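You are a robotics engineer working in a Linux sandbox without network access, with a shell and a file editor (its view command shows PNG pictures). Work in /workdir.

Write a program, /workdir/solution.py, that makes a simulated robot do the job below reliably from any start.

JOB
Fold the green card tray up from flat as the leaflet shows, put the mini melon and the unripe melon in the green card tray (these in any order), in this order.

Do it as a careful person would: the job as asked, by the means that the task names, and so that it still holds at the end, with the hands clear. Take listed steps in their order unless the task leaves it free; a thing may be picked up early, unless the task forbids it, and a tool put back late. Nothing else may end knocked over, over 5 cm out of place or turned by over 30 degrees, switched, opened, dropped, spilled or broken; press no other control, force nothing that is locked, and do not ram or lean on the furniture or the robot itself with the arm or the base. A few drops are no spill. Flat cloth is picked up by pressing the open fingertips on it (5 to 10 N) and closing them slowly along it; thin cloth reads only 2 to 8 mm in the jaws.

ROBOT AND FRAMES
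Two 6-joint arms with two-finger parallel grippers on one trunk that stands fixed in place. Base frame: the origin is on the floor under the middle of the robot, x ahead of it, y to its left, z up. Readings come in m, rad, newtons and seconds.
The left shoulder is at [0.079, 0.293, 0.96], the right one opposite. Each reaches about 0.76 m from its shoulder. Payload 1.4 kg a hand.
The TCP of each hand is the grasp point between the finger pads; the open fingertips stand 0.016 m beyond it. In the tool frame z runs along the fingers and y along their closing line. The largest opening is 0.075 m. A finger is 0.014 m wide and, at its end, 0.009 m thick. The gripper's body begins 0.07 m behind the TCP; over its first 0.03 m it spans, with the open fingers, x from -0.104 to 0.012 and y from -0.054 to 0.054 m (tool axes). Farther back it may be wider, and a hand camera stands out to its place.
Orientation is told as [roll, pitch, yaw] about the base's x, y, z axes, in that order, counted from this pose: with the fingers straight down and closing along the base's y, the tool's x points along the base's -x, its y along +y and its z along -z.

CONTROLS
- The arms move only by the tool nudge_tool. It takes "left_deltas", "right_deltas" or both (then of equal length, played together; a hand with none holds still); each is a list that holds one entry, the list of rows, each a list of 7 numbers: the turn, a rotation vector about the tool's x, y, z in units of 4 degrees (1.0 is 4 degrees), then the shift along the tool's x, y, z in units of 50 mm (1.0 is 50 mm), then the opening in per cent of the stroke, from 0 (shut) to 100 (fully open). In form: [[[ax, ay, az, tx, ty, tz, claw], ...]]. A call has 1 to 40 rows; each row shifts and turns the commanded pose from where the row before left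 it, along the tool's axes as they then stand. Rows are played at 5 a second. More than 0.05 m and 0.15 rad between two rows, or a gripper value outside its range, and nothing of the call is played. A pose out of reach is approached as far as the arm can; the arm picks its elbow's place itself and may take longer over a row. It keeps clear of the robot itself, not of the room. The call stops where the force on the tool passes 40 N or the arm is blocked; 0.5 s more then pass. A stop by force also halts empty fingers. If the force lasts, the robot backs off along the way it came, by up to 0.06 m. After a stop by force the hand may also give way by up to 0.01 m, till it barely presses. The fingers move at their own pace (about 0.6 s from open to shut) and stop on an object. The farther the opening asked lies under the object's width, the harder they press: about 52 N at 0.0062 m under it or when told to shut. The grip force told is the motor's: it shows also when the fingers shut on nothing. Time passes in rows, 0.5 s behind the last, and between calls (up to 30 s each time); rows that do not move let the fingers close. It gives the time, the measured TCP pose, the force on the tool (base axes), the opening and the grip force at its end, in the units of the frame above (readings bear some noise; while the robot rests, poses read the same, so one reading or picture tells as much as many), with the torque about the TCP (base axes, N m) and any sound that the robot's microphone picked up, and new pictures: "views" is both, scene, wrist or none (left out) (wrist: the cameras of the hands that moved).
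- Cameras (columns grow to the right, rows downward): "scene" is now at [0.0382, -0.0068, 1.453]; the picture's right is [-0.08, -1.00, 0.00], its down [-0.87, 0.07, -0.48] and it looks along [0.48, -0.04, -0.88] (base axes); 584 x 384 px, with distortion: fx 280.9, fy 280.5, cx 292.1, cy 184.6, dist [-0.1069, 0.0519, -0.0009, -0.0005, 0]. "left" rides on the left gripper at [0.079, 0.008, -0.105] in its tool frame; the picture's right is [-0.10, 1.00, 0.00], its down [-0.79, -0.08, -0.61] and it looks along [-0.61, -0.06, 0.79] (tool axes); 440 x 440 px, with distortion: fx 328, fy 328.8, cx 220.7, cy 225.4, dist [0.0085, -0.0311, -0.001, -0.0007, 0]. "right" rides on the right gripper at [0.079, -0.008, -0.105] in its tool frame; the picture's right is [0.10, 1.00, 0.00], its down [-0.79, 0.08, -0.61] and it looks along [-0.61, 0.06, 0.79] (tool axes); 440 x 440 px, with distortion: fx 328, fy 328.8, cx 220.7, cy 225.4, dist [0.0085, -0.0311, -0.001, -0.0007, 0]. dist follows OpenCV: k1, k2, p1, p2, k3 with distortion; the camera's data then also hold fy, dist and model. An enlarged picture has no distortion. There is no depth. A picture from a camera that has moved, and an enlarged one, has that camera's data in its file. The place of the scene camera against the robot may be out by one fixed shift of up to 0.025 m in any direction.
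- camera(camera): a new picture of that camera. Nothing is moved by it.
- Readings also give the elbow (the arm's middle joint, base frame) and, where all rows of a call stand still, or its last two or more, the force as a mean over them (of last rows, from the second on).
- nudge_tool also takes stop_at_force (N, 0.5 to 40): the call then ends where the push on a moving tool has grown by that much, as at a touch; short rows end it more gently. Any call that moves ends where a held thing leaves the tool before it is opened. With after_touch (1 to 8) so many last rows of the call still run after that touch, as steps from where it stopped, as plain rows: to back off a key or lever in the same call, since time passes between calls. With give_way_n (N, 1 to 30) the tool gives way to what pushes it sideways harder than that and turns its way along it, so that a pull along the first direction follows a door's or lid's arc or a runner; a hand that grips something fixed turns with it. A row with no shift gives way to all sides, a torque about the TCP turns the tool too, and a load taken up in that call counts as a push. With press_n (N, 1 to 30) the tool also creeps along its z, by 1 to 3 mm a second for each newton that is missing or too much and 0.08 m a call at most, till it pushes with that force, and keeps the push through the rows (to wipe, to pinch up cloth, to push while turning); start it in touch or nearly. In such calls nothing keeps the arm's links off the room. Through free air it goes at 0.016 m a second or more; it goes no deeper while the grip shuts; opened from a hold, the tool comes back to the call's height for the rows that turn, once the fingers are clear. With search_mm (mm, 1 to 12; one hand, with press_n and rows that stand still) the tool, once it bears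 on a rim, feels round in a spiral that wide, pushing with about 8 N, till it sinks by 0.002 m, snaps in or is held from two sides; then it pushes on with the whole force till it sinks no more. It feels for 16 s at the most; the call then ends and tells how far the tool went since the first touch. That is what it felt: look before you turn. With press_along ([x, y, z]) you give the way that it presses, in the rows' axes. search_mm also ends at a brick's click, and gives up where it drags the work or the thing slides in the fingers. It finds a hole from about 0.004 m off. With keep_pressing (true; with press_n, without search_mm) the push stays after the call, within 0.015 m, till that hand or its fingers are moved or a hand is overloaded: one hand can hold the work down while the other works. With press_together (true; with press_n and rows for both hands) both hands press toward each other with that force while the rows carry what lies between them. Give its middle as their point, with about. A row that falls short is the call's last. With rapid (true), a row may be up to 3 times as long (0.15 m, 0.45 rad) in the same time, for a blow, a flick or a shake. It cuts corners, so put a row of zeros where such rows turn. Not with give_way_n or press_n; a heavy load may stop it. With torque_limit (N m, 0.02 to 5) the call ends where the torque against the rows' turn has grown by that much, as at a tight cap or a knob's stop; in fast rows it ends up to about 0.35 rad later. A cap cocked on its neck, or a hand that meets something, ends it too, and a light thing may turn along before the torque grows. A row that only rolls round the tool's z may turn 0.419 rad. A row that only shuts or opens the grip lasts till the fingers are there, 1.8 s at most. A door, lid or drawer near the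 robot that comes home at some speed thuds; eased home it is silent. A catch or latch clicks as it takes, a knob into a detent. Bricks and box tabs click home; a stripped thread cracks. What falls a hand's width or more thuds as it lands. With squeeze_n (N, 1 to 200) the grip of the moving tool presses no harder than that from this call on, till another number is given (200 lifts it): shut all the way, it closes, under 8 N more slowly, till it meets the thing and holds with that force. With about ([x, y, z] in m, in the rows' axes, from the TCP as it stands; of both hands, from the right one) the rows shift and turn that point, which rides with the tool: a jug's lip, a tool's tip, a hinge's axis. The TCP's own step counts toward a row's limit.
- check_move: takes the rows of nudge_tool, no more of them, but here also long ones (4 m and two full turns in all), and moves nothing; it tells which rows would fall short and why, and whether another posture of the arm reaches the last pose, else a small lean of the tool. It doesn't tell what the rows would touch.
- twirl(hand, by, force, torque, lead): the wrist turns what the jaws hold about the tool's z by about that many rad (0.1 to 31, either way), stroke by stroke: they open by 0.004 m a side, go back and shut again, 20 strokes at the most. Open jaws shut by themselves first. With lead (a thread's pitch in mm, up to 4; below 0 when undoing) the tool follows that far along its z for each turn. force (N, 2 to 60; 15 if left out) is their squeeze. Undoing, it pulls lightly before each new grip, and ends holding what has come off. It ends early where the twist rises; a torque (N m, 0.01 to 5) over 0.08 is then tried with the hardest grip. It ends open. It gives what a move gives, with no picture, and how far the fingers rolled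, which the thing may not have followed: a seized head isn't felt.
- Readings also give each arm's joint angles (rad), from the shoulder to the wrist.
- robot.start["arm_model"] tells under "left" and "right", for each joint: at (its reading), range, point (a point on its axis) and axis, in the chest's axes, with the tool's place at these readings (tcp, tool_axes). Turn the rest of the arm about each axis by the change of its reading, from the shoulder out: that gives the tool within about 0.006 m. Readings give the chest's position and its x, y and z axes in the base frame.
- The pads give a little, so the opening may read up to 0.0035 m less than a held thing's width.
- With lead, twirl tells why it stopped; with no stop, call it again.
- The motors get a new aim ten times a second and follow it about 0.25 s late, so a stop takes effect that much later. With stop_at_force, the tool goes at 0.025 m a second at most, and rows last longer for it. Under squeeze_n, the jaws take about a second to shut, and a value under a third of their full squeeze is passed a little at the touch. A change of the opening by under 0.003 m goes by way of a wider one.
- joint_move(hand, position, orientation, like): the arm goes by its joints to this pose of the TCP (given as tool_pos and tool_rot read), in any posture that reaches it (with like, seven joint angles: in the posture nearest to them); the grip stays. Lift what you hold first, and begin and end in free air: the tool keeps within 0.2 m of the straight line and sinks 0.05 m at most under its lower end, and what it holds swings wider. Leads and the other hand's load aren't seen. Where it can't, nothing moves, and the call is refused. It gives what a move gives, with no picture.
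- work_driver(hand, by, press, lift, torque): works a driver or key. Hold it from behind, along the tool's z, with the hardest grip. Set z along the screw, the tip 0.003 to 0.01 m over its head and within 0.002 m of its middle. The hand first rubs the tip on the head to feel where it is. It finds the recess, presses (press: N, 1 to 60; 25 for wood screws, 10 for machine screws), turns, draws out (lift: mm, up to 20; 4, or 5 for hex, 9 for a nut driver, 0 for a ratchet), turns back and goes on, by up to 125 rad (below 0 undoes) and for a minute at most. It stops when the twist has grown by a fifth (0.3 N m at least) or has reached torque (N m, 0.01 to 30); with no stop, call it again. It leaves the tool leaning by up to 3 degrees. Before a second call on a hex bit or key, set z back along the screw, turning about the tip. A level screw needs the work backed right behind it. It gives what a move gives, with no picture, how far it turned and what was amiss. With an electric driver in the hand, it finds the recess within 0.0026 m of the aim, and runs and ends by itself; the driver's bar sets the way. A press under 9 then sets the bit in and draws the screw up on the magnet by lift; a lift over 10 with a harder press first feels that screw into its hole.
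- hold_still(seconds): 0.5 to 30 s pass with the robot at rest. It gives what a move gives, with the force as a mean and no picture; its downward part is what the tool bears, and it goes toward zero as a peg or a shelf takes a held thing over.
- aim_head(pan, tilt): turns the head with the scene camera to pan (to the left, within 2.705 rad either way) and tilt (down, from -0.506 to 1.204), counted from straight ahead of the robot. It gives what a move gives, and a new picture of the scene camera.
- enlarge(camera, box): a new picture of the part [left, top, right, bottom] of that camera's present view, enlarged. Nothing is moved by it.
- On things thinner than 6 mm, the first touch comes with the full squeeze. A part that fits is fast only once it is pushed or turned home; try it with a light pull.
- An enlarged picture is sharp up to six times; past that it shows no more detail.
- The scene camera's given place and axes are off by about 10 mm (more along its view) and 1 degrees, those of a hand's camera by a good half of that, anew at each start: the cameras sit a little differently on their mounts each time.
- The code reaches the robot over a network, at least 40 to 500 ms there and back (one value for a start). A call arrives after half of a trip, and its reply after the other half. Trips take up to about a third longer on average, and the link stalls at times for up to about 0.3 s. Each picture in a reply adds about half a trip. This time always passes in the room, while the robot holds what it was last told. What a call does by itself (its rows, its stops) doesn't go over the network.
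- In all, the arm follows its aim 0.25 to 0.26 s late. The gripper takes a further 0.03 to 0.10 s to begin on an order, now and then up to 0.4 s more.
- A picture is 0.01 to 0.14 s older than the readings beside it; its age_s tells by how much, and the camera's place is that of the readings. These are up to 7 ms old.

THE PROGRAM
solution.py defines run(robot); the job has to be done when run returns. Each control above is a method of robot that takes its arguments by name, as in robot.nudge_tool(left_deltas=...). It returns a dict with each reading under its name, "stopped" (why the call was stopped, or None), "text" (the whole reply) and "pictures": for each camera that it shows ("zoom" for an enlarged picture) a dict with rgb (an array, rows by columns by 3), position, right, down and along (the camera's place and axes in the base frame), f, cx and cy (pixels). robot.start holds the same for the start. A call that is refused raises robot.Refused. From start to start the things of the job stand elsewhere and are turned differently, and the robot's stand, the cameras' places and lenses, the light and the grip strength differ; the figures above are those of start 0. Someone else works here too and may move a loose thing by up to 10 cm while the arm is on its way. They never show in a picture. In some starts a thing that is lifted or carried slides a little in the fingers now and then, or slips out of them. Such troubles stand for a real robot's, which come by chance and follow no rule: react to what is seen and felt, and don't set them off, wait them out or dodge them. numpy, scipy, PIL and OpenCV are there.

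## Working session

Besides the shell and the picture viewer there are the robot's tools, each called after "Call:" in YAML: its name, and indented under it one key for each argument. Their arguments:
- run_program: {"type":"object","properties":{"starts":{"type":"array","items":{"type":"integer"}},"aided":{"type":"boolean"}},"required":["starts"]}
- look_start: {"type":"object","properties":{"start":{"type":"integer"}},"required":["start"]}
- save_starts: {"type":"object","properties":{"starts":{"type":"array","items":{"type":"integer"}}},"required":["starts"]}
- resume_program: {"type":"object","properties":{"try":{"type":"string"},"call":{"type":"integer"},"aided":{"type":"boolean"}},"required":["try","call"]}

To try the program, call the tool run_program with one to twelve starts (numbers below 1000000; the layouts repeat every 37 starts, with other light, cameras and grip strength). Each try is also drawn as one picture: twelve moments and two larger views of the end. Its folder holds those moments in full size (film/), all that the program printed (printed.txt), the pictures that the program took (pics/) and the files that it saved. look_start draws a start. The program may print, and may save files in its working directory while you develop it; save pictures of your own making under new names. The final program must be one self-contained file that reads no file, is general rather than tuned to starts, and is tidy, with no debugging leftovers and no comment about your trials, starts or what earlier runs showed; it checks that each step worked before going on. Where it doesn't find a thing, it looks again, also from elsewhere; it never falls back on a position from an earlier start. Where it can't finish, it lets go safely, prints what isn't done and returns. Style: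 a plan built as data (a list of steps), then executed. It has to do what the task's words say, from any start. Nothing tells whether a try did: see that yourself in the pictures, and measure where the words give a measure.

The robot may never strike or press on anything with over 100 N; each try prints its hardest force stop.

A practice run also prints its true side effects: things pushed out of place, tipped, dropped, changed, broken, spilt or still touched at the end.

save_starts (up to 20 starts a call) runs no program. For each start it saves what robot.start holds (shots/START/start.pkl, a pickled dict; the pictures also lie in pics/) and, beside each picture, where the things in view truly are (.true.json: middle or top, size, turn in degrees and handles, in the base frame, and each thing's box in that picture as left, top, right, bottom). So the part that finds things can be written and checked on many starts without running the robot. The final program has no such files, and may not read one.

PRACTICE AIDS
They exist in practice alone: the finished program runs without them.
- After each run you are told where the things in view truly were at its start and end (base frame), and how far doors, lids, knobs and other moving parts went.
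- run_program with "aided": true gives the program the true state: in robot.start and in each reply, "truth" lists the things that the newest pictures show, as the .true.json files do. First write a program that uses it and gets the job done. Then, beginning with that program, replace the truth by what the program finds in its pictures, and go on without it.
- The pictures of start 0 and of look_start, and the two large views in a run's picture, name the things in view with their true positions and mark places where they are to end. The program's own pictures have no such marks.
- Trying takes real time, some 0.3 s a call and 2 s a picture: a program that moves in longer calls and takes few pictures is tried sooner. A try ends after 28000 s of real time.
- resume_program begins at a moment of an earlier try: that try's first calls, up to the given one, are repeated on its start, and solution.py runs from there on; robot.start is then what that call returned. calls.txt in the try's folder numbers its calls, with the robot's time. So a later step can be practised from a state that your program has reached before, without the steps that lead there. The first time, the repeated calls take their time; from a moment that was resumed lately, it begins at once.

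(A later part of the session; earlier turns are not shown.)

```bash
cd /workdir; sed -n 420,645p src/f_steps.py; cat src/g_run.py
```

```text
            places = (self.tray.shifted(lead * by) for by in (0.035, -0.03))
            if goal := next(filter(self.may_stand, places), None):
                self.drag(goal)

    def swing(self, step):
        if not self.may_stand(step.after(self.tray)):
            raise StepFailed("there is no room to turn the blank")
        posture = self.push_through(step)
        self.withdraw(step, posture.arm, [posture.pose(-1).shifted(UP * up - posture.path[-1].lead * 0.02) for up in (0.003, 0.03)])

    def fold_wall(self, step):
        """The wall is taken on until its ears bear on the flaps, and held there so that the crease takes a set.
        What the hand trails by past upright is made up; a wall that has stood before is pressed harder."""
        force, last = FOLD_FORCES[int(max(self.tray.degrees(*crease) for crease in step.result) > 60)], -SPARE_WAYPOINTS - 1
        posture = self.push_through(step, SPARE_WAYPOINTS + 5)
        rig, arm, out = self.rig, posture.arm, -posture.path[0].lead
        posture = posture.shifted(-out * np.clip((rig.pose(arm).tip - posture.pose(last - 5).tip) @ out - 0.002, 0, 0.012))
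        rig.move(arm, posture.aims()[last - 4:last + 1])
        while last < -1 and rig.load(arm) < force:
            last += 1
            rig.move(arm, [posture.aims()[last]])
        self.note(f"pushed {last}", arm)
        rig.wait(CREASE_SECONDS)
        self.withdraw(step, arm, [posture.pose(last).shifted(UP * up + out * off) for up, off in ((0.015, 0.012), (0.035, 0.035), (0.06, 0.05))])

    def half_fold_wall(self, step):
        posture = self.push_through(step)
        out = -posture.path[0].lead
        self.withdraw(step, posture.arm, [posture.pose(-1).shifted(UP * up + out * off) for up, off in ((0.012, 0.012), (0.035, 0.035))])

    def turn_ear(self, step):
        posture = self.push_through(step)
        self.rig.wait(CREASE_SECONDS)
        inward = posture.path[-1].lead
        self.withdraw(step, posture.arm, [posture.pose(index) for index in range(len(posture.path) - 1, -1, -2) if posture.path[index].lead @ inward > 0])

    def nudge(self, step):
        posture = self.push_through(step)
        self.withdraw(step, posture.arm, [posture.pose(0).shifted(-posture.path[0].lead * 0.012)])

    def raise_flap(self, step):
        posture = self.push_through(step)
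        self.rig.wait(CREASE_SECONDS)
        out = -posture.path[0].lead
        self.withdraw(step, posture.arm, [posture.pose(-1).shifted(UP * up + out * off) for up, off in ((0.01, 0.04), (0.035, 0.06))])

    def roll_flap(self, step):
        """Rolls the inner wall down. Then the holding hand lets go, so that the tray can settle between the jaws."""
        rig, out = self.rig, self.tray.way(step.end, 0)
        afresh = self.tray.degrees("inner", step.end) < ROLLED_BEFORE
        posture = self.push_through(step, squeeze_n=FULL_SQUEEZE if afresh else LIGHT_SQUEEZE)
        arm, last, holder, self.holder = posture.arm, posture.pose(-1), self.holder, None
        rig.play(holder, [rig.told[holder].shifted(UP * 0.02)], step=0.007)
        self.seat_tabs(step.end, arm, last.shifted(out * (last.opening - 0.008) / 2).opened(0.0))
        home, here = self.clicks[step.end] > 0, rig.pose(arm).p
        clear = Pose(here, last.R, 0.035) if home else Pose(here + out * 0.008, last.R, FULL_OPENING)
        rig.move(arm, [clear] * 4, squeeze_n=FULL_SQUEEZE)
        rig.move(arm, [clear.shifted(UP * 0.07)], step=0.015)
        self.look_back(arm, () if home else step.creases())
        if self.tray.closed(step.end):
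            self.press_rim(step.end, arm, Pose(np.array([*here[:2], last.p[2] + TABLE + OUTER + CARD - last.tip[2] + posture.shift[2]]), last.R))
        if self.tray.closed(step.end) and not self.clicks[step.end]:
            self.look_back(arm, step.creases(), search=True)

    def seat_tabs(self, end, arm, shut):
        """A hard pinch lifts the tabs over the floor and brings them above their slots; a light one, slid down, draws
        them in. The slots are narrow, so this is tried with several squeezes, till the tabs click."""
        rig, before, inward = self.rig, self.rig.clicks - self.clicks[end], self.tray.way(-end, 0)
        for attempt, (pinch, *slides) in enumerate(TAB_SQUEEZES):
            if attempt:
                rig.play(arm, [Pose(rig.pose(arm).p, shut.R, 0.018)] * 3 + [shut.opened(0.018)])
            raised_a_little = shut.shifted(UP * 0.003)
            rig.play(arm, [raised_a_little.shifted(inward * 0.004 * (not attempt))] * 2 + [raised_a_little] * 3, squeeze_n=pinch)
            self.note("pinched", arm)
            for squeeze, depth in zip(slides, (0.008, 0.012)):
                rig.play(arm, [rig.told[arm]] * 3 + [shut.shifted(-UP * depth)] * 3, step=0.003, squeeze_n=squeeze)
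                self.note("pressed", arm)
                self.clicks[end] = rig.clicks - before
                if self.clicks[end] >= 2:
                    return

    def press_rim(self, end, arm, rim):
        """Presses on the top of an end wall, over its inner side, to drive its tabs all the way down."""
        rig, before, rim = self.rig, self.rig.clicks, rim.shifted(self.tray.way(-end * 0.004, 0))
        above = rim.shifted(UP * 0.024)
        rig.move(arm, [rig.told[arm].opened(0.0)] * 3)
        self.descend(arm, above)
        rig.play(arm, [rim, *[pushing(arm, rim, -UP * RIM_FORCE)] * 4], step=0.006)
        self.note("pressed rim", arm)
        rig.move(arm, [above], step=0.012)
        self.rise(arm, 0.05)
        self.clicks[end] += rig.clicks - before

    # ---- the melons

    def holds(self, arm):
        """Whether a hand has a melon in its jaws."""
        if self.held and self.rig.pose(self.held.arm).opening < 0.035:
            self.held = None
        return bool(self.held) and self.held.arm == arm

    def carries(self, name):
        return any(map(self.holds, ARMS)) and self.held.name == name

    def in_tray(self, name):
        return name in self.melons and (np.abs(self.tray.local(self.melons[name].centre)) < [HALF_LENGTH - 0.02, HALF_WIDTH - 0.012, 0.055]).all()

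    def from_melon_arm(self, point):
        """How far a point is from the shoulder that is nearest to the melons."""
        spot = self.rest.at(0, 0) if self.rest else point
        return length((point - min(ARM_BASE.values(), key=lambda base: length(base - spot)))[:2])

    def bring_tray(self, _):
        """Slides the folded tray to where the arm that takes the melons reaches all of its floor."""
        places = sorted(self.places_around(), key=lambda place: max(self.from_melon_arm(place.at(0, 0)), LAY_REACH - 0.025) + 0.3 * place.distance_to(self.tray))
        self.drag(next(filter(self.may_stand, places), self.tray))

    def way_to_roll(self, name):
        """The way in which a melon that is too far for a sure grip comes nearer by rolling, but not off its rest."""
        if not (melon := self.melons.get(name)) or self.in_tray(name):
            return None
        way = min((heading(melon.yaw + side * np.pi / 2) for side in SIDES), key=lambda way: melon.shifted(way * 0.06).beyond_reach())
        gain = melon.beyond_reach() - melon.shifted(way * 0.06).beyond_reach()
        at_edge = self.rest and self.rest.bears(melon) and (self.rest.at(0, 0) - melon.centre) @ way < -0.028
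        return None if at_edge or melon.beyond_reach() < -gain / 5 else way

    def look_closely(self, name, arm, within, retreat):
        """Looks at a melon with the hand's camera, and gives how far that shifts it; if it is not about where it was, the hand goes back."""
        planned = self.melons[name]
        seen = min((melon for melon, _ in find_melons(self.eyes.hand(arm)).values()), key=lambda melon: length(melon.centre - planned.centre), default=None)
        if not seen or length(seen.centre - planned.centre) > within:
            self.rig.move(arm, [retreat], step=0.015)
            raise Moved(f"the {name} is not where it was")
        self.melons[name] = seen
        return seen.centre - planned.centre

    def plan_at(self, name, makers, arms, like=None):
        """The best of some strokes at a melon, where the hand's readings would have it; best with the tool's axes like these."""
        def choice(arm, maker):
            stroke = maker(melon.shifted(-self.eyes.hand_error(arm)), arm).unlike(self.spurned)
            return arm, stroke if like is None else stroke.tolled(lambda R: 5 * squared_turn(R, like))

        melon = self.melons[name]
        ground = Ground(melon.centre[2] - self.eyes.hand_error(arms[0])[2] - 0.031)
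        return plan_alone([choice(arm, maker) for arm in arms for maker in makers], [ground, self.tray, *self.obstacles(melon, self.rest)])[1]

    def roll_melon(self, step):
        """Rolls a far melon a little nearer; the next rail of the rest stops it."""
        rig, name = self.rig, step.melon
        self.let_go()
        self.find_melon(name)
        if (way := self.way_to_roll(name)) is None:
            return
        makers = [partial(melon_roll, way=way, over=over) for over in (0.02, 0.014, 0.008, 0.002)]
        if not (posture := self.plan_at(name, makers, ARMS)):
            raise StepFailed(f"no hand can reach over the {name}")
        arm, lookout = posture.arm, posture.pose(0)
        self.travel(arm, lookout)
        self.look_closely(name, arm, 0.05, lookout)
        posture = self.plan_at(name, makers, [arm], posture.R) or posture
        rig.move(arm, [lookout.opened(0.0)] * 3 + [posture.pose(1)], step=0.015)
        rig.move(arm, posture.aims()[1:], step=0.005)
        self.note("rolled", arm)
        rig.move(arm, [posture.pose(-1).shifted(UP * 0.03)], step=0.012)
        self.find_melon(name)

    def pick_melon(self, step):
        """Closes in on a melon in stages, looking at it anew at each."""
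        rig, name = self.rig, step.melon
        self.let_go()
        self.find_melon(name)
        if self.in_tray(name):
            return
        makers = [partial(melon_grasp, short=short, back=back) for short, back in GRASP_DEPTHS]
        if not (posture := self.plan_at(name, makers, ARMS)):
            raise StepFailed(f"no hand can reach the {name}")
        arm, self.tried = posture.arm, [posture.R]
        self.travel(arm, posture.pose(0))
        for stage in (1, 2, 3):
            self.look_closely(name, arm, 0.06 / stage, posture.pose(0))
            posture = self.plan_at(name, makers, [arm], posture.R) or posture
            lag, free = rig.told[arm].p - rig.pose(arm).p, rig.load(arm)
            rig.move(arm, [posture.pose(index).shifted(lag) for index in (stage - 1, stage)], step=0.013 - 0.003 * stage)
            self.note(f"stage {stage} lag {(lag * 1e3).round()} now {((posture.pose(stage).p - rig.pose(arm).p) @ posture.R * 1e3).round()}", arm)
        if length(posture.pose(3).p - rig.pose(arm).p) > 0.011:
            rig.move(arm, [posture.pose(1)], step=0.01)
            raise StepFailed(f"the fingers did not get round the {name}")
        if rig.load(arm) > free + 4:
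            lag = lag + UP * 0.008
            rig.move(arm, [posture.pose(3).shifted(lag)])
        grip = posture.pose(-1).shifted(lag)
        rig.move(arm, [grip], step=0.002)
        rig.move(arm, [grip.opened(0.0)] * 5, squeeze_n=MELON_SQUEEZE)
        melon = self.melons.pop(name)
        axis, offset = heading(melon.yaw) @ posture.R, (melon.centre - self.eyes.hand_error(arm) - posture.pose(-1).p) @ posture.R
        self.held = Held(name, arm, rig.pose(arm).opening, offset * [1, 0, 1], np.arctan(axis[2] / axis[0]))
        self.note("gripped", arm)
        self.rise(arm, 0.05)
        self.note("risen", arm)
        if not self.holds(arm):
            raise StepFailed(f"the {name} is not in the jaws")

    def lay_melon(self, step):
        """Sets the held melon down on the tray's floor, and looks whether it lies there."""
        rig, held, arm = self.rig, self.held, self.held.arm
        others = [melon for name, melon in self.melons.items() if self.in_tray(name)]
        makers = [partial(melon_lay, held=held, spin=spin, others=others) for spin in np.arange(18) * np.pi / 9]
        (_, posture), maker = min(((plan_alone([(arm, maker(self.tray))], self.obstacles()), maker) for maker in makers),
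                                  key=lambda option: option[0][0])
        if posture is None:
            raise StepFailed("the hand cannot get into the tray")
        self.make_way(arm, posture.ends())
        posture = self.line_up(posture, maker)
        pose = posture.pose(-1)
        self.descend(arm, pose.shifted(UP * 0.03).opened(0.0))
        height = rig.touch_down(arm, pose.opened(0.0), 0.023)
        posture = posture.shifted(UP * ((height or rig.pose(arm).p[2]) - pose.p[2]))
        self.note(f"laid {posture.shift[2] * 1e3:.0f}", arm)
        pose = posture.pose(-1)
        rig.move(arm, [pose.opened(0.0)] + [pose.opened(held.width + more) for more in (0.004, 0.008, 0.014)], squeeze_n=FULL_SQUEEZE)
        self.held = None
        rig.move(arm, [posture.pose(0)], step=0.012)
        self.look_back(arm)
        self.find_melon(held.name)


# ------------------------------------------------------------------ the plan

@dataclass(eq=False)
class Step:
    """One step: its action, the test that it is done, and for a fold its stroke, its hold and the angles it should leave.

    A step that is not needed only tidies up for the next, and is passed over when its tries are spent.
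    """
    name: str
    action: Callable
    done: Callable
    stroke: Callable = None
    hold: Callable = None
    result: dict = field(default_factory=dict)
    also_moves: tuple = ()
    swings: bool = False
    hold_force: float = 18
    end: int = 0
    melon: str = ""
    tries: int = 4
    needed: bool = True

    def creases(self):
        return (*self.result, *self.also_moves)

    def after(self, tray):
        return swung(tray) if self.swings else tray.folded({crease: np.radians(angle) for crease, angle in self.result.items()})


WALL_NAMES, END_NAMES = {-1: "near", 1: "far"}, {-1: "left", 1: "right"}


def wall_steps(side, inland):
    wall, name = ("wall", side), f"the {WALL_NAMES[side]} long wall"
    lift = Step(f"lift {name}", Job.lift_edge, lambda job: job.tray.degrees(*wall) > (8 if wall in job.pried else 36), lambda tray: edge_lift(tray, wall, inland),
                lambda tray, trays: wall_hold(tray, side, trays), {wall: 18}, hold_force=24, tries=6)
    fold = Step(f"fold {name}", Job.fold_wall, lambda job: job.tray.degrees(*wall) > 72, lambda tray: wall_fold(tray, side),
                lambda tray, trays: fold_hold(tray, side, trays), {wall: 86, ("ear", -1, side): -12, ("ear", 1, side): -12}, hold_force=24)
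    return lift, [fold, replace(fold, name=f"crease {name} again", done=lambda job: job.tray.degrees(*wall) > 81, tries=2, needed=False)]


def end_steps(end, inland):
    """The steps that turn an end's ears in, and those that close the end over them."""
    outer, inner, name = ("outer", end), ("inner", end), f"the {END_NAMES[end]} end"
    walls, ears = [("wall", side) for side in SIDES], [("ear", end, side) for side in SIDES]

    def hold(tray, trays):
        return end_hold(tray, end, trays)

    def rolled(job):
        return job.tray.closed(end)

    def lifted(job):
        start, rising, *_ = job.tray.panels()[inner]
        return rolled(job) or (start + INNER * rising)[2] > TABLE + (0.01 if outer in job.pried else 0.035)

    def ear_steps(side):
        ear, wall, ear_name = ("ear", end, side), ("wall", side), f"the {WALL_NAMES[side]} ear of {name}"
        turn_in = Step(f"turn in {ear_name}", Job.turn_ear, lambda job: rolled(job) or job.tray.degrees(*ear) > 70,
                       lambda tray: ear_turn(tray, end, side), hold, {ear: 87}, (wall,))
        return (turn_in,
                replace(turn_in, name=f"square {ear_name}", done=lambda job: rolled(job) or job.tray.degrees(*ear) > 81, tries=2, needed=False),
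                Step(f"straighten the {WALL_NAMES[side]} long wall", Job.nudge, lambda job: rolled(job) or job.tray.degrees(*wall) > 84,
                     lambda tray: wall_nudge(tray, side), hold, {wall: 86}, tries=2, needed=False))

    turn_in, square, straighten = zip(*map(ear_steps, SIDES))
    roll = Step(f"roll the inner wall of {name} over", Job.roll_flap, rolled, lambda tray: flap_roll(tray, end, inland), hold,
                {outer: 90, inner: 180}, hold_force=15, end=end)
    return [turn_in[0], square[0], turn_in[1], square[1]], [
        *turn_in, *square, *straighten,
        Step(f"lift the flap of {name}", Job.lift_edge, lifted, lambda tray: edge_lift(tray, outer, inland), hold, {outer: 6, inner: 6}, hold_force=22, tries=6),
        Step(f"raise the outer wall of {name}", Job.raise_flap, lambda job: job.tray.degrees(*outer) > 24, lambda tray: flap_raise(tray, end),
             hold, {outer: 50, inner: 10}, (*walls, *ears)),
        roll, replace(roll, name=f"seat the tabs of {name}", done=lambda job: job.clicks[end] >= 2, tries=2, needed=False)]


def melon_steps(name):
    return [Step(f"roll the {name} nearer", Job.roll_melon, lambda job: job.way_to_roll(name) is None, melon=name, needed=False),
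            Step(f"pick up the {name}", Job.pick_melon, lambda job: job.in_tray(name) or job.carries(name), melon=name, tries=6),
            Step(f"lay the {name} in the tray", Job.lay_melon, lambda job: job.in_tray(name), melon=name, tries=6)]


def make_plan(job):
    """The stages in the leaflet's order. Within a stage, the first step that is not done is the next."""
    (lift_near, fold_near), (lift_far, fold_far) = (wall_steps(side, job.inland) for side in SIDES)
    (left_ears, close_left), (right_ears, close_right) = (end_steps(end, job.inland) for end in SIDES)
    nearest_first = sorted(MELONS, key=lambda name: job.from_melon_arm(job.melons[name].centre) if name in job.melons else np.inf)
    swing = Step("turn the blank aslant", Job.swing, lambda job: abs(np.degrees(job.tray.yaw) + 90) > 20 or lift_near.done(job),
                 blank_swing, pin_hold, also_moves=(("wall", 1),), swings=True, hold_force=7, tries=3, needed=False)
    narrow = replace(fold_far[0], name="half raise the far long wall, to gain room", action=Job.half_fold_wall, stroke=lambda tray: half_fold(tray, 1),
                     done=lambda job: not job.cornered or job.tray.degrees("wall", 1) > 36, result={("wall", 1): 48}, tries=2, needed=False)
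    return [("raise the long walls", [lift_far, swing, narrow, lift_near, *fold_near, *fold_far]),
            ("turn the ears in", [replace(step, tries=2, needed=False) for step in left_ears] + right_ears),
            ("close the right end", close_right),
            ("close the left end", close_left),
            ("bring the tray within reach", [Step("slide the tray nearer", Job.bring_tray, lambda job: job.from_melon_arm(job.tray.at(0, 0)) < LAY_REACH, tries=2, needed=False)]),
            ("put the melons in the tray", [step for name in nearest_first for step in melon_steps(name)])]


def do_stage(job, steps, later):
    """Works through a stage, and backs off, looks and tries again where a step goes wrong. At its end the tray is looked over."""
    tries, spurned = Counter(), defaultdict(list)

    def pending(steps):
        return [step for step in steps if not step.done(job) and (step.needed or tries[step] < step.tries)]

    while pending(steps):
        step, *ahead = pending(steps) + pending(later) * bool(job.handles())
        if tries[step] >= step.tries:
            raise StepFailed(f"could not {step.name}")
        tries[step] += 1
        job.tried, job.spurned = [], spurned[step]
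        try:
            if step.stroke:
                job.make_room([step, *(fold for fold in ahead if fold.stroke and (fold.needed or fold.swings))])
            job.begin(step)
            step.action(job, step)
            if step.stroke and not pending(steps):
                job.inspect()
            elif step.stroke and tries[step] >= 2 and not step.done(job):
                job.inspect(step.creases())
        except Moved as trouble:
            job.note(f"MOVED {trouble}", "left")
            tries[step] -= 0.75
        except StepFailed as trouble:
            print(f"Trouble in trying to {step.name}: {trouble}")
            spurned[step] += job.tried
            job.back_off()
            with suppress(StepFailed):
                job.look(ARMS, [*step.creases(), *job.tray.loose_creases()], twice=True)


def run(robot):
    job, plan = JOB(robot), [("the whole job", [])]
    try:
        job.survey()
        plan = make_plan(job)
        while plan:
            do_stage(job, plan[0][1], [step for _, steps in plan[1:] for step in steps])
            plan.pop(0)
    except StepFailed as trouble:
        print(f"Stopped: {trouble}. Not done: {'; '.join(title for title, _ in plan)}.")
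    job.back_off()
```

```bash
cd /workdir; cat src/d_plan.py
```

```text
# ------------------------------------------------------------------ strokes, and postures for them

DEPTH = 0.015  # how far a fingertip reaches past the edge of the card that it pushes
ARM_GAP = 0.04  # by the balls; any nearer and the robot holds its arms apart
SHOULDER_PLATE = np.array([[-0.2, -0.47, 0.79], [0.162, 0.47, 0.875]])
MELON_LONG, MELON_WIDE = 0.0395, 0.027  # half axes
REST_LONG, REST_WIDE, REST_TOP = 0.086, 0.05, 0.004  # half sides, and thickness
EAR_AIM, ROLLED, ROLLED_BEFORE = 158, 152, 88  # degrees
SPARE_WAYPOINTS, ROLL_FORCE = 4, 4
NO_SHIFT = [(np.zeros(3), 0)]
LEADING_ROLLS = [(90, 0), (120, 0.1), (150, 0.1), (180, 0), (210, 0.1), (240, 0.1), (270, 0)]


@dataclass
class Waypoint:
    """Where the shut fingertips meet the card, the way they lead, and their push on it."""
    point: np.ndarray
    lead: np.ndarray = field(default_factory=lambda: np.zeros(3))
    force: np.ndarray = field(default_factory=lambda: np.zeros(3))

    def pose(self, R):
        return touching(self.point, R, self.lead, 2 * FINGER_THICKNESS)


@dataclass
class Pinch(Waypoint):
    """The same for one finger, while the other stands so far outward, to back a wall from outside."""
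    span: float = 0.0

    def pose(self, R):
        finger, outward = touching(self.point, R, self.lead, FINGER_THICKNESS), -self.lead
        across = R[..., 1] * each(np.sign(R[..., 1] @ outward))
        pad = finger.tip + across * FINGER_THICKNESS / 2
        corner = FINGER_WIDTH / 2 * np.abs(R[..., 0] @ outward) + DEPTH * np.maximum(R[..., 2] @ outward, 0)
        opening = np.clip((self.span + corner - (pad - self.point) @ outward) / (across @ outward), 0, FULL_OPENING)
        return Pose(finger.p + across * each(FINGER_THICKNESS + opening) / 2, R, opening)


@dataclass
class Grip(Waypoint):
    """The jaws round a point that lies at offset in the tool's axes; what they hold has turned by spin since the stroke began."""
    opening: float = 0.0
    offset: tuple = (0.0, 0.0, 0.0)
    spin: float = 0.0

    def pose(self, R):
        R = turn(UP * self.spin) @ R
        return Pose(self.point - R @ self.offset, R, np.full(R.shape[:-2], self.opening))


@dataclass
class Grasp(Grip):
    """The same round a melon with this long axis. A lower finger passes close by it, to keep off the ground."""
    axis: np.ndarray = None

    def pose(self, R):
        width = 2 * np.sqrt(MELON_WIDE ** 2 + (MELON_LONG ** 2 - MELON_WIDE ** 2) * (R[..., 1] @ self.axis) ** 2)
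        bias = np.maximum((self.opening - width) / 2 - 0.008, 0) * np.clip(R[..., 2, 1] / 0.6, -1, 1)
        return Pose(super().pose(R).p + R[..., 1] * each(bias), R, np.maximum(self.opening, width))


@dataclass
class Stroke:
    """One push on a panel, and the ways to set the hand for it, each a list of (choice, cost).

    Shifts move the whole path; leans tilt the top of the hand outward and sideways; rolls turn its camera
    side from outward, in degrees. The hand keeps clear of the trays, but for the panels that it touches.
    The toll is a further cost, of the tool's axes; the slack is the reach that the arm should have to spare.
    """
    path: list
    outward: np.ndarray
    shifts: list
    back_leans: list
    side_leans: list
    rolls: list
    trays: list
    touches: tuple = ()
    margin: float = 0.002
    toll: Callable = lambda R: 0
    slack: float = 0.015

    def options(self):
        choices = list(product(self.shifts, self.back_leans, self.side_leans, self.rolls))
        shift, back, side, roll = (np.array([choice[k][0] for choice in choices]) for k in range(4))
        along, roll = np.cross(UP, self.outward), each(np.radians(roll))
        R = axes(-UP - each(back) * self.outward - each(side) * along, self.outward * np.cos(roll) + along * np.sin(roll))
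        return R, shift, np.array([sum(cost for _, cost in choice) for choice in choices], float) + self.toll(R)

    def tolled(self, more):
        return replace(self, toll=lambda R: self.toll(R) + more(R))

    def unlike(self, tried):
        """The stroke with a toll on the tool's axes with which it has gone wrong before."""
        return self.tolled(lambda R: sum(np.maximum(1.5 - 10 * squared_turn(R, old), 0) for old in tried))

    def room_for(self, balls):
        """The least gap of each hand to the card that it should not touch."""
        return np.min([np.ones(balls.shape[:-2]), *(tray.room_for(balls[..., :HAND_END, :], ("floor", *self.touches)).min(-1) for tray in self.trays)], 0)


@dataclass
class Posture:
    """An arm's way to do a stroke: the tool's axes, and the shift of the path."""
    arm: str
    R: np.ndarray
    shift: np.ndarray
    path: list

    def shifted(self, by):
        return replace(self, shift=self.shift + by)

    def pose(self, index):
        return self.path[index].pose(self.R).shifted(self.shift)

    def ends(self):
        return [self.pose(0), self.pose(-1)]

    def aims(self):
        return [pushing(self.arm, self.pose(index), way.force) for index, way in enumerate(self.path)]


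def both_ways(*choices):
    return sorted({(s * value, cost) for value, cost in choices for s in SIDES})


def along_hinge(outward, *choices):
    return [(np.cross(UP, outward) * place, cost) for place, cost in both_ways(*choices)]


def hold_down(tray, spots, toward, trays):
    """The holding hand presses on the floor, best pointing a little toward the other hand's push."""
    return Stroke([Waypoint(tray.at(0, 0, CARD))], -toward, [(tray.way(u, v), cost) for u, v, cost in spots],
                  [(0.22, 0), (0.1, 0.5), (-0.05, 1.2)], both_ways((0, 0), (0.15, 0.3)),
                  [(roll, 0) for roll in range(0, 360, 30)], trays, margin=0.016)


def wall_hold(tray, side, trays):
    spots = [(u, -v * side, 8 * v) for u in (-0.085, -0.045, 0.0, 0.045, 0.085) for v in (0.0, 0.013, 0.026)]
    return hold_down(tray, spots, tray.way(0, side), trays)


def fold_hold(tray, side, trays):
    """The fingers' slanted side is kept out of the way of the wall as it comes over."""
    return wall_hold(tray, side, trays).tolled(lambda R: 9 * np.maximum(R[..., 0] @ tray.way(0, -side) - 0.52, 0))


def end_hold(tray, end, trays):
    """The hand may lean far out of the other's way, and come nearer to the other end once that is closed."""
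    hold = hold_down(tray, [(-end * u, 0, 60 * u * u) for u in (0, 0.04, 0.08)], tray.way(end, 0), trays)
    return replace(hold, back_leans=[*hold.back_leans, (0.33, 1.6)], margin=0.011 if tray.closed(-end) else hold.margin)


def floor_drag(tray, goal):
    """The fingertips on the floor draw the flat tray along. The soft wrist trails and the card slips, so they are sent farther."""
    start, end = tray.at(0, 0, CARD), goal.at(0, 0, CARD)
    path = [Waypoint(point) for point in (*np.linspace(start, end, 4), end + 0.1 * (end - start) + 0.032 * unit(end - start))]
    return Stroke(path, unit(end - start), [(tray.way(u, 0), abs(u) * 4) for u in (-0.08, -0.04, 0, 0.04, 0.08)],
                  [(0, 0.1), (0.14, 0), (0.27, 0.4), (-0.12, 0.7)], both_ways((0, 0), (0.14, 0.2), (0.27, 0.6)),
                  [(roll, 0) for roll in range(0, 360, 45)], [])


def swing_angle(tray):
    return np.clip(PLACE_FOR_WALLS.yaw - tray.yaw, 0, np.radians(32))


def swung(tray, share=1.0):
    """The blank, turned aslant about a spot toward its right end."""
    turned = tray.shifted((0, 0), share * swing_angle(tray))
    return turned.shifted(tray.way(0.06, 0) - turned.way(0.06, 0))


def pin_hold(tray, trays):
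    return hold_down(tray, [(u, 0, 8 * u) for u in (0, 0.04, 0.08)], tray.way(0, -1), trays)


def blank_swing(tray):
    """The fingertips push on the edge of the lifted far wall's left ear, and so turn the pinned blank."""
    start = -EAR_HINGE - 0.018, HALF_WIDTH + (WALL - 0.002) * np.cos(tray.angles["wall", 1]), 0.004
    places = [swung(tray, share) for share in np.linspace(0, 1, 9)]
    path = [Waypoint(place.at(*start), place.way(0, -1), place.way(0, -3)) for place in places]
    return Stroke(path, places[4].way(0, 1), NO_SHIFT, [(0.1, 0), (-0.05, 0.1), (-0.18, 0.5)], both_ways((0, 0), (0.2, 0.1), (0.4, 0.5)),
                  [(90, 0), (180, 0), (270, 0)], [])


def wall_carry(tray, goal, side):
    """The jaws on a standing wall slide and turn the tray; they lean inward, which leaves the crease as it is."""
    path = [Grip(tray.toward(goal, t).at(0, side * HALF_WIDTH, WALL - 0.006), spin=t * (goal.yaw - tray.yaw), opening=0.04)
            for t in np.linspace(0, 1, 9)]
    return Stroke(path, tray.way(0, side), NO_SHIFT, [(-0.08, 0), (-0.16, 0.4)], both_ways((0, 0), (0.2, 0.1), (0.4, 0.4)),
                  [(90, 0), (270, 0)], [])


def edge_lift(tray, crease, inland):
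    """The first lift of a flat panel. The fingertips press level on its cut edge, about as hard as would buckle it,
    so that little friction is needed to carry the edge up. They need either table under them or none near."""
    kind, side = crease
    if kind == "wall":
        outward, hinge, reach, presses, top = tray.way(0, side), tray.at(0, side * HALF_WIDTH), WALL, [12, 12.5, 12, 9], 50
        shifts, touches, care = along_hinge(outward, (0, 0), (0.025, 0), (0.05, 0), (0.08, 0)), (crease,), 1
    else:
        outward, hinge, reach, presses, top = tray.way(side, 0), tray.at(side * HALF_LENGTH, 0), OUTER + STRIP + INNER, [9, 5, 4, 4], 47
        shifts, touches, care = along_hinge(outward, (0, 0)), (("inner", side), ("outer", side)), 0.2
    shifts = [(shift, care * np.interp(inland(hinge + reach * outward + shift), [-0.04, -0.02, 0.01, 0.02, 0.035], [2, 3, 3, 0.8, 0]))
              for shift, _ in shifts]
    path = [Waypoint(hinge + reach * outward * np.cos(a) + UP * (reach * np.sin(a) - np.interp(a, [0.3, 1.0], [0, 0.008])), -outward,
                     UP * np.interp(a, [0, 0.15], [0, 1.5]) - outward * np.interp(a, [0, 0.35, 0.6, 1.0], presses))
            for a in np.radians(np.linspace(0, top, 13))]
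    return Stroke(path, outward, shifts, [(-0.1, 0), (-0.2, 0.8)], both_ways((0, 0), (0.13, 0.2), (0.26, 0.6)),
                  [(90, 0), (270, 0)], [tray], touches)


def wall_fold(tray, side):
    """A long wall is pushed up and on over, nearly onto the floor; the last waypoints are to spare."""
    outward, hinge, first, path = tray.way(0, side), tray.at(0, side * HALF_WIDTH), tray.angles["wall", side], []
    for a in (*np.linspace(first, np.radians(148), 20), *np.radians(148 + 4 * np.arange(1, SPARE_WAYPOINTS + 1))):
        if a < np.pi / 2:
            out, height = WALL * np.cos(a) + CARD / 2 * np.sin(a), max(0.002, WALL * np.sin(a) - np.interp(a, [1.1, 1.5], [0.018, DEPTH]))
        else:
            out, height = (WALL - DEPTH) * np.cos(a) + CARD / 2 * np.sin(a), (WALL - DEPTH) * np.sin(a) + CARD / 2 * (1 - np.cos(a))
        edgewise, across = np.interp(a, [0.6, 1.2], [7, 0]), np.interp(a - first, [0, 0.3], [0, 1]) * np.interp(a, [1.2, 1.9], [7, 9.5])
        force = UP * (across * np.cos(a) - edgewise * np.sin(a)) - outward * (edgewise * np.cos(a) + across * np.sin(a))
        path.append(Waypoint(hinge + outward * out + UP * height, -outward, force))
    return Stroke(path, outward, along_hinge(outward, (0, 0), (0.035, 0), (0.07, 0), (0.1, 0.2)),
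                  [(0.24, 0), (0.1, 0), (-0.05, 0.2), (-0.18, 0.6)], both_ways((0, 0), (0.2, 0.1), (0.4, 0.5)),
                  [(roll, cost + 0.5 * (120 < roll < 240)) for roll, cost in LEADING_ROLLS],
                  [tray, *(tray.folded({("wall", side): np.radians(angle)}) for angle in (90, 112, 132, 150))], (("wall", side), ("ear", -1, side), ("ear", 1, side)),
                  toll=lambda R: 16 * np.maximum(overhang(R, -outward) - 0.03, 0) ** 2)


def half_fold(tray, side):
    """The same only as far as upright, from where the wall springs half way back."""
    stroke = wall_fold(tray, side)
    return replace(stroke, path=stroke.path[:12], trays=stroke.trays[:2])


def ear_turn(tray, end, side):
    """An ear is taken nearly onto its long wall; one that was there before and sprang back too far is taken farther.
    The push begins low and far out, or the wall would tip and dig the ear into the flap."""
    crease, path = ("ear", end, side), []
    first = tray.degrees(*crease)
    last = EAR_AIM if first < 45 else min(EAR_AIM + (85 - first) / KEPT_SHARE, 168)
    for angle in np.linspace(first, last, int(abs(last - first) / 8) + 3):
        radius, height = (np.interp(angle, [20, 90], values) for values in ([0.05, 0.04], [0.032, 0.047]))
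        hinge, away, rising, _ = tray.folded({crease: np.radians(angle)}).panels()[crease]
        lead = unit(np.cross(UP, away)) * -end * side
        path.append(Waypoint(hinge + away * radius + rising * height - lead * CARD / 2, lead, lead * np.interp(angle - first, [0, 23], [0, 3])))
    return Stroke(path, tray.way(end, 0), NO_SHIFT, both_ways((0, 0), (0.17, 0.1), (0.34, 0.4)),
                  [(0, 0), (end * side * 0.17, 0.3), (end * side * 0.34, 1.0)],
                  [(180 - end * side * twist, abs(twist - 10) / 40) for twist in (-30, -15, 0, 15, 30, 45)], [tray], (crease, ("wall", side)))


def wall_nudge(tray, side):
    """A long wall that has sagged is pushed upright, till its ears touch the floor."""
    outward, hinge = tray.way(0, side), tray.at(0, side * HALF_WIDTH, CARD / 2)
    path = [Waypoint(hinge + (WALL - DEPTH) * UP * np.sin(a) + outward * (WALL * np.cos(a) + CARD / 2), -outward, -outward * push)
            for a, push in np.linspace((tray.angles["wall", side], 0), (np.radians(95), 3), 5)]
    return Stroke(path, outward, along_hinge(outward, (0.03, 0), (0.065, 0), (0.1, 0)), both_ways((0, 0), (0.17, 0.1), (0.34, 0.4)),
                  both_ways((0, 0), (0.2, 0.1), (0.4, 0.5)), LEADING_ROLLS, [tray], (("wall", side), ("ear", -1, side), ("ear", 1, side)))


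def flap_raise(tray, end):
    """An end flap is pushed up by its free edge until the outer wall stands against the ears."""
    outward, hinge, path = tray.way(end, 0), tray.at(end * HALF_LENGTH, 0), []
    first = np.array([tray.angles["outer", end], tray.angles["inner", end]])
    last = np.array([np.radians(92), max(first[1], np.radians(35))])
    for t in np.linspace(0, 1, 20):
        outer, inner = first + t * (last - first)
        start, rising, _, _ = tray.folded({("outer", end): outer, ("inner", end): inner}).panels()["inner", end]
        edge = start + INNER * rising
        out, height = (edge - hinge) @ outward, edge[2] - TABLE - 0.017
        if rising @ outward < 0:
            out -= 0.017 * (rising @ outward) / rising[2]
        path.append(Waypoint(hinge + outward * (out + CARD / 2) + UP * max(height, 0.0), -outward,
                             outward * -np.interp(t, [0, 0.15, 0.6], [2, 4.5, 2.5])))
    return Stroke(path, outward, NO_SHIFT, [(0.2, 0), (0.08, 0), (-0.05, 0.2), (-0.18, 0.7)],
                  both_ways((0, 0), (0.2, 0.1), (0.4, 0.5)), LEADING_ROLLS,
                  [tray, tray.folded({("outer", end): last[0], ("inner", end): last[1]})],
                  (("outer", end), ("strip", end), ("inner", end)), toll=lambda R: 6 * np.maximum(overhang(R, -outward) - 0.03, 0) ** 2)


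def roll_path(tray, end):
    """With open jaws: one finger rolls the inner wall over the ears and most of the way down, the other backs the outer wall."""
    outward, hinge, path = tray.way(end, 0), tray.at(end * HALF_LENGTH, 0), []
    first = tray.angles["outer", end], tray.angles["inner", end]
    standing = np.radians(92), max(first[1], np.radians(35))
    for outer, inner in np.vstack([np.linspace(first, standing, 8, endpoint=False), np.linspace(standing, np.radians([90, ROLLED]), 21)]):
        start, rising, _, _ = tray.folded({("outer", end): outer, ("inner", end): inner}).panels()["inner", end]
        slope = outer + inner
        face = outward * np.sin(slope) - UP * np.cos(slope)
        point = start + rising * INNER + face * CARD / 2 - (UP if slope < np.pi / 2 else rising) * 0.016
        if slope > np.pi:
            point = point - outward * FINGER_THICKNESS - rising * np.interp(np.degrees(slope), [200, 242], [FINGER_THICKNESS, -0.003])
        span = (hinge - point) @ outward + CARD / 2 + np.interp(slope, np.radians([120, 192, 215]), [0.1, 0.04, 0])
        path.append(Pinch(point, -outward, -face * np.interp(slope, [sum(first), 2.0, 3.3, 3.8], [0, 3, 5, 0]), span))
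    return path


def straddle_path(tray, end):
    """For a flap that has been rolled before: the jaws come down astride it, the outer finger stands it up,
    and the inner one draws the free edge down by friction."""
    outward, hinge = tray.way(end, 0), tray.at(end * HALF_LENGTH, 0)
    first_outer, first_inner = tray.angles["outer", end], tray.angles["inner", end]

    def extent(outer, inner):
        """How far outward the top of the outer wall and the free edge are, and how high that edge."""
        start, rising, _, _ = tray.folded({("outer", end): outer, ("inner", end): inner}).panels()["inner", end]
        edge = start + rising * INNER - hinge
        return OUTER * np.cos(outer) + CARD / 2, edge @ outward - CARD / 2, edge[2]

    def jaws(outside, inside, height):
        return Grip(hinge + outward * (outside + inside) / 2 + UP * (height + FINGERTIP[2]), opening=outside - inside)

    top, edge, _ = extent(first_outer, first_inner)
    opening, edge_height = min(top - edge + 0.028, FULL_OPENING), extent(np.pi / 2, first_inner)[2]
    heights = [np.clip(edge_height - 0.013, 0.024, OUTER * np.sin(outer) - 0.009) for outer in (first_outer, np.pi / 2)]
    path = [jaws((top + edge + opening) / 2, (top + edge - opening) / 2, heights[0])]
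    for outer, height in np.linspace((first_outer, heights[0]), (np.radians(92), heights[1]), 6)[1:]:
        top, edge, _ = extent(outer, first_inner)
        path.append(jaws(top, max(top - opening, edge - 0.01), height))
    for inner in np.arange(first_inner, np.radians(ROLLED - 8), 0.09):
        top, edge, height = extent(np.pi / 2, inner)
        path += [jaws(top, edge + 0.005, max(height - edge_height + heights[1], 0.012))] * (1 + 2 * (inner == first_inner))
    return path + [jaws(CARD / 2, -0.028, 0.024)] * 2


def flap_roll(tray, end, inland):
    """The end needs table under it, to bear the push on its tabs."""
    afresh = tray.degrees("inner", end) < ROLLED_BEFORE
    unsupported = np.interp(inland(tray.at(end * HALF_LENGTH, 0)), [0.01, 0.04], [3, 0])
    return Stroke((roll_path if afresh else straddle_path)(tray, end), tray.way(end, 0), [(np.zeros(3), unsupported)],
                  [(0, 0), (-0.08, 0.6), (0.08, 0.6), (0.16, 1.6)], both_ways((0, 0), (0.17, 0.1), (0.34, 0.5)),
                  [(90, 0), (270, 0)], [tray.folded({("outer", end): np.pi / 2, ("inner", end): np.pi})],
                  (("outer", end), ("strip", end), ("inner", end), ("ear", end, -1), ("ear", end, 1)))


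def outward_from(arm, point):
    return unit((point - ARM_BASE[arm]) * [1, 1, 0])


def melon_grasp(melon, arm, short, back):
    """The jaws close across a melon. As far as the reach requires, the hand leans, stops short, and grips back toward the near end."""
    axis, outward = heading(melon.yaw), outward_from(arm, melon.centre)
    point = melon.centre + UP * 0.002 - axis * np.sign(axis @ outward) * back
    path = [Grasp(point, opening=opening, offset=(0, 0, short + more), axis=axis)
            for more, opening in (*((more, FULL_OPENING) for more in (0.1, 0.055, 0.028, 0)), (0, 0))]
    return Stroke(path, outward, [(np.zeros(3), (short / 0.011) ** 2 + (back / 0.016) ** 2)],
                  [(-np.tan(tilt), tilt ** 2) for tilt in np.radians([0, 12, 22, 30, 36, 41, 45, 48, 51, 54, 57, 60])],
                  both_ways((0, 0), (0.25, 0.1), (0.5, 0.4)), [(roll, 0) for roll in range(0, 360, 12)], [],
                  toll=lambda R: (R[..., 1] @ axis / 0.4) ** 2 + (R[..., 2, 1] / 0.6) ** 2, slack=0.0005)


def melon_roll(melon, arm, way, over):
    """After a look with open jaws, the shut fingers reach so far over a melon, press lightly and roll it this way;
    they stop before the tips are past its top."""
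    outward = outward_from(arm, melon.centre)
    lengthwise = abs(outward @ way)
    start = melon.centre + UP * MELON_WIDE + outward * over - way * (0.027 - 0.021 * lengthwise)
    end = start + way * (0.058 + (2 * over - 0.03) * lengthwise)
    path = [Grip(start + UP * 0.033, opening=FULL_OPENING, offset=(0, 0, 0.076)), Waypoint(start + UP * 0.018), Waypoint(start),
            *(Waypoint(point, force=-UP * ROLL_FORCE) for point in (start, start, end, end))]
    return Stroke(path, outward, [(np.zeros(3), 100 * (0.02 - over))], [(-np.tan(tilt), abs(tilt - 1.1)) for tilt in np.radians(np.arange(48, 77, 4))],
                  both_ways((0, 0), (0.5, 0.2)), [(roll, 0) for roll in (70, 90, 110, 250, 270, 290)], [], slack=0.002)


def melon_lay(tray, held, spin, others):
    """A held melon is laid about level and turned by spin, clear of the walls and the others, and best near an end."""
    melon = Melon(tray.at(0, 0, CARD + MELON_WIDE + 0.003), tray.yaw + spin)
    path = [Grip(melon.centre, opening=held.width + 0.014, offset=held.offset + [0, 0, more]) for more in (0.05, 0)]
    spots = []
    for u, v in product(np.linspace(-0.075, 0.075, 9), (-0.02, 0, 0.02)):
        balls = melon.shifted(tray.way(u, v)).balls()
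        room = np.min([tray.room_for(balls, ["floor"]), *(other.room_for(balls) for other in others)])
        spots.append((tray.way(u, v), 100 * max(0.018 - room, 0) + 20 * (room < 0.003) + 25 * max(0.055 - abs(u), 0) * (not others)))
    leans = [(-np.tan(held.pitch + tilt), toll) for tilt, toll in both_ways((0, 0), (0.2, 0.2), (0.4, 0.7), (0.6, 1.5), (0.85, 2.8)) if abs(held.pitch + tilt) < 1.2]
    return Stroke(path, heading(melon.yaw), spots, leans, both_ways((0, 0), (0.2, 0.3)), [(0, 0)], [tray], margin=0.008, slack=0.008)


@dataclass
class Held:
    """A melon in the jaws: where its middle is in the tool's axes, and the pitch of its long axis from the tool's x toward z."""
    name: str
    arm: str
    width: float
    offset: np.ndarray
    pitch: float


@dataclass
class Leaflet:
    """The leaflet, leaning back from the middle of its foot."""
    foot: np.ndarray
    back: np.ndarray

    def room_for(self, balls):
        d = balls[..., :3] - self.foot
        behind, beside, height = d @ self.back, np.abs(d @ np.cross(UP, self.back)) - 0.21, d[..., 2]
        before = np.maximum.reduce([height * 0.588 - behind * 0.809, height - 0.265, behind - 0.2, -behind])
        return np.where(np.minimum(before, beside) > 0, np.hypot(before, beside), np.maximum(before, beside)) - balls[..., 3]


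@dataclass
class Melon:
    """A melon's middle, and the direction of its long axis."""
    centre: np.ndarray
    yaw: float

    def balls(self, count=3):
        along = np.linspace(-1, 1, count)
        radii = MELON_WIDE - 0.0015 * along ** 2
        return np.column_stack([self.centre + each(along * (MELON_LONG - radii[0])) * heading(self.yaw), radii])

    def shifted(self, by):
        return replace(self, centre=self.centre + by)

    def beyond_reach(self):
        """How much too far it is for a sure grip; one that points at the arm may be farther."""
        return min(length((self.centre - ARM_BASE[arm])[:2]) - 0.675 - 0.045 * (outward_from(arm, self.centre) @ heading(self.yaw)) ** 2 for arm in ARMS)

    def room_for(self, balls):
        return np.min([length(balls[..., :3] - own[:3]) - own[3] for own in self.balls()], 0) - balls[..., 3]


class Rest(Place):
    """The loose plate on which the melons lie, each between two low rails."""

    @classmethod
    def under(cls, first, second):
        middle, apart = (first.centre + second.centre) / 2, first.centre - second.centre
        return cls(*middle[:2], np.arctan2(apart[1], apart[0])) if length(apart) < 0.13 else None

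    def room_for(self, balls):
        return (np.abs(self.local(balls[..., :3])) - [REST_LONG, REST_WIDE, REST_TOP]).max(-1) - balls[..., 3]

    def bears(self, melon):
        return (np.abs(self.local(melon.centre)[:2]) < [REST_LONG, REST_WIDE]).all()


@dataclass
class Ground:
    """What a melon lies on, for fingertips that may just graze it."""
    height: float

    def room_for(self, balls):
        return 2 * (balls[..., 2] - balls[..., 3] - self.height)


def room_by_plate(points):
    return length(points - np.clip(points, *SHOULDER_PLATE))


def catches(tray):
    """Whether raised card is so near the robot that it may catch under its shoulder plate."""
    return room_by_plate(tray.corners()).min() < 0.018


def room_in_scene(balls, obstacles):
    """The least gap of an arm to the table, the robot's shoulder plate and the things that stand about."""
    body, hand = balls[..., FINGERS_END:, :], balls[..., :HAND_END + 6, :]
    plate = room_by_plate(hand[..., :3]) - hand[..., 3] - 0.015
    gaps = [body[..., 2] - body[..., 3] - TABLE, plate, *(thing.room_for(balls) for thing in obstacles)]
    return np.min([gap.min(-1) for gap in gaps], 0)


class Postures:
    """All the ways in which an arm can do a stroke, the cheapest first; tight spots add to the cost."""

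    def __init__(self, arm, stroke, obstacles):
        R, shift, cost = stroke.options()
        self.arm, self.path = arm, stroke.path
        self.keys = [self.path[i] for i in np.unique(np.linspace(0, len(self.path) - 1, 5).round().astype(int))]
        poses = [key.pose(R).shifted(shift) for key in self.keys]
        q = np.stack([joints_for(arm, pose) for pose in poses], 1)
        aims = np.stack([pushing_joints(arm, pose, key.force) for pose, key in zip(poses, self.keys)], 1)
        above = np.stack([joints_for(arm, poses[i].shifted(UP * up - self.keys[i].lead * 0.015)) for i, up in ((-1, 0.04), (0, 0.04), (0, 0.085))], 1)
        above[:, 2] = np.where(np.isnan(above[:, 2]).any(1)[:, None], above[:, 1], above[:, 2])
        before = joints_for(arm, poses[0].shifted(-self.keys[0].lead * 0.012))[:, None]
        room = joint_room(np.hstack([q, aims, before, above[:, :2]])).min(1)
        openings = np.stack([pose.opening for pose in poses + poses[:1] * 2], 1)
        cost += np.interp(spare_reach(np.hstack([q, before])).min(1) / stroke.slack, [0.15, 0.6, 1.3], [3, 0.8, 0])
        R, shift, cost, q, aims, openings, room = (values[room > 0.03] for values in (R, shift, cost, q, np.hstack([aims, above[:, 1:]]), openings, room))
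        balls = arm_balls(arm, q, openings[:, :-2])
        clear, card = room_in_scene(balls, obstacles).min(1), stroke.room_for(balls).min(1)
        cost += 4 * np.maximum(0.25 - room, 0) + 50 * np.maximum(0.03 - clear, 0) + 100 * np.maximum(stroke.margin - card, 0)
        order = [i for i in np.argsort(cost) if clear[i] > 0.008 and card[i] > stroke.margin - 0.006]
        self.R, self.shift, self.cost = R[order], shift[order], cost[order]
        self.balls = arm_balls(arm, aims[order], openings[order])

    def __len__(self):
        return len(self.cost)

    def __getitem__(self, i):
        return Posture(self.arm, self.R[i], self.shift[i], self.path)

    def best_beside(self, spots, balls, costs, gap=ARM_GAP):
        """The best of these postures beside any of some arms that hold the tray at spots, as (cost, hold, posture).
        Twisting the tray about the spot costs, and so does crowding: the two balls that come nearest in the best pair
        so far are tried on all pairs, till the best one has no nearer balls."""
        twist = np.max([np.abs(np.cross(key.point + self.shift - spots[:, None], key.force)[..., 2]) for key in self.keys], 0)
        costs, own = each(costs) + self.cost + 3 * twist ** 2, self.balls.reshape(len(self), -1, 4)
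        spare = np.full(costs.shape, 0.014)
        while (spare > 0).any():
            totals = np.where(spare > 0, costs + 30 * (0.014 - spare), np.inf)
            hold, posture = np.unravel_index(totals.argmin(), totals.shape)
            gaps = ball_gaps(balls[hold], own[posture]) - gap
            if gaps.min() > spare[hold, posture] - 1e-4:
                return totals[hold, posture], hold, posture
            theirs, ours = np.unravel_index(gaps.argmin(), gaps.shape)
            spare = np.minimum(spare, ball_gaps(balls[:, theirs], own[:, ours]) - gap)
        return np.inf, None, None


def plan_hold(holding, stroke, obstacles):
    """The cost of the best way for one arm to hold the tray while the other does a stroke, and that hold."""
    best = np.inf, None
    for arm in ARMS:
        if (postures := Postures(arm, stroke, obstacles)) and postures.cost[0] < best[0] and (holds := Postures(OTHER[arm], holding, obstacles)):
            cost, index, _ = postures.best_beside(holds.path[0].point + holds.shift, holds.balls[:, 0], holds.cost)
            if cost < best[0]:
                best = cost, holds[index]
    return best


def plan_alone(choices, obstacles):
    """The cost of the best of some (arm, stroke) choices, for an arm that works alone, and its posture."""
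    options = [postures for arm, stroke in choices if (postures := Postures(arm, stroke, obstacles))]
    return min(((postures.cost[0], postures[0]) for postures in options), key=lambda option: option[0], default=(np.inf, None))
```

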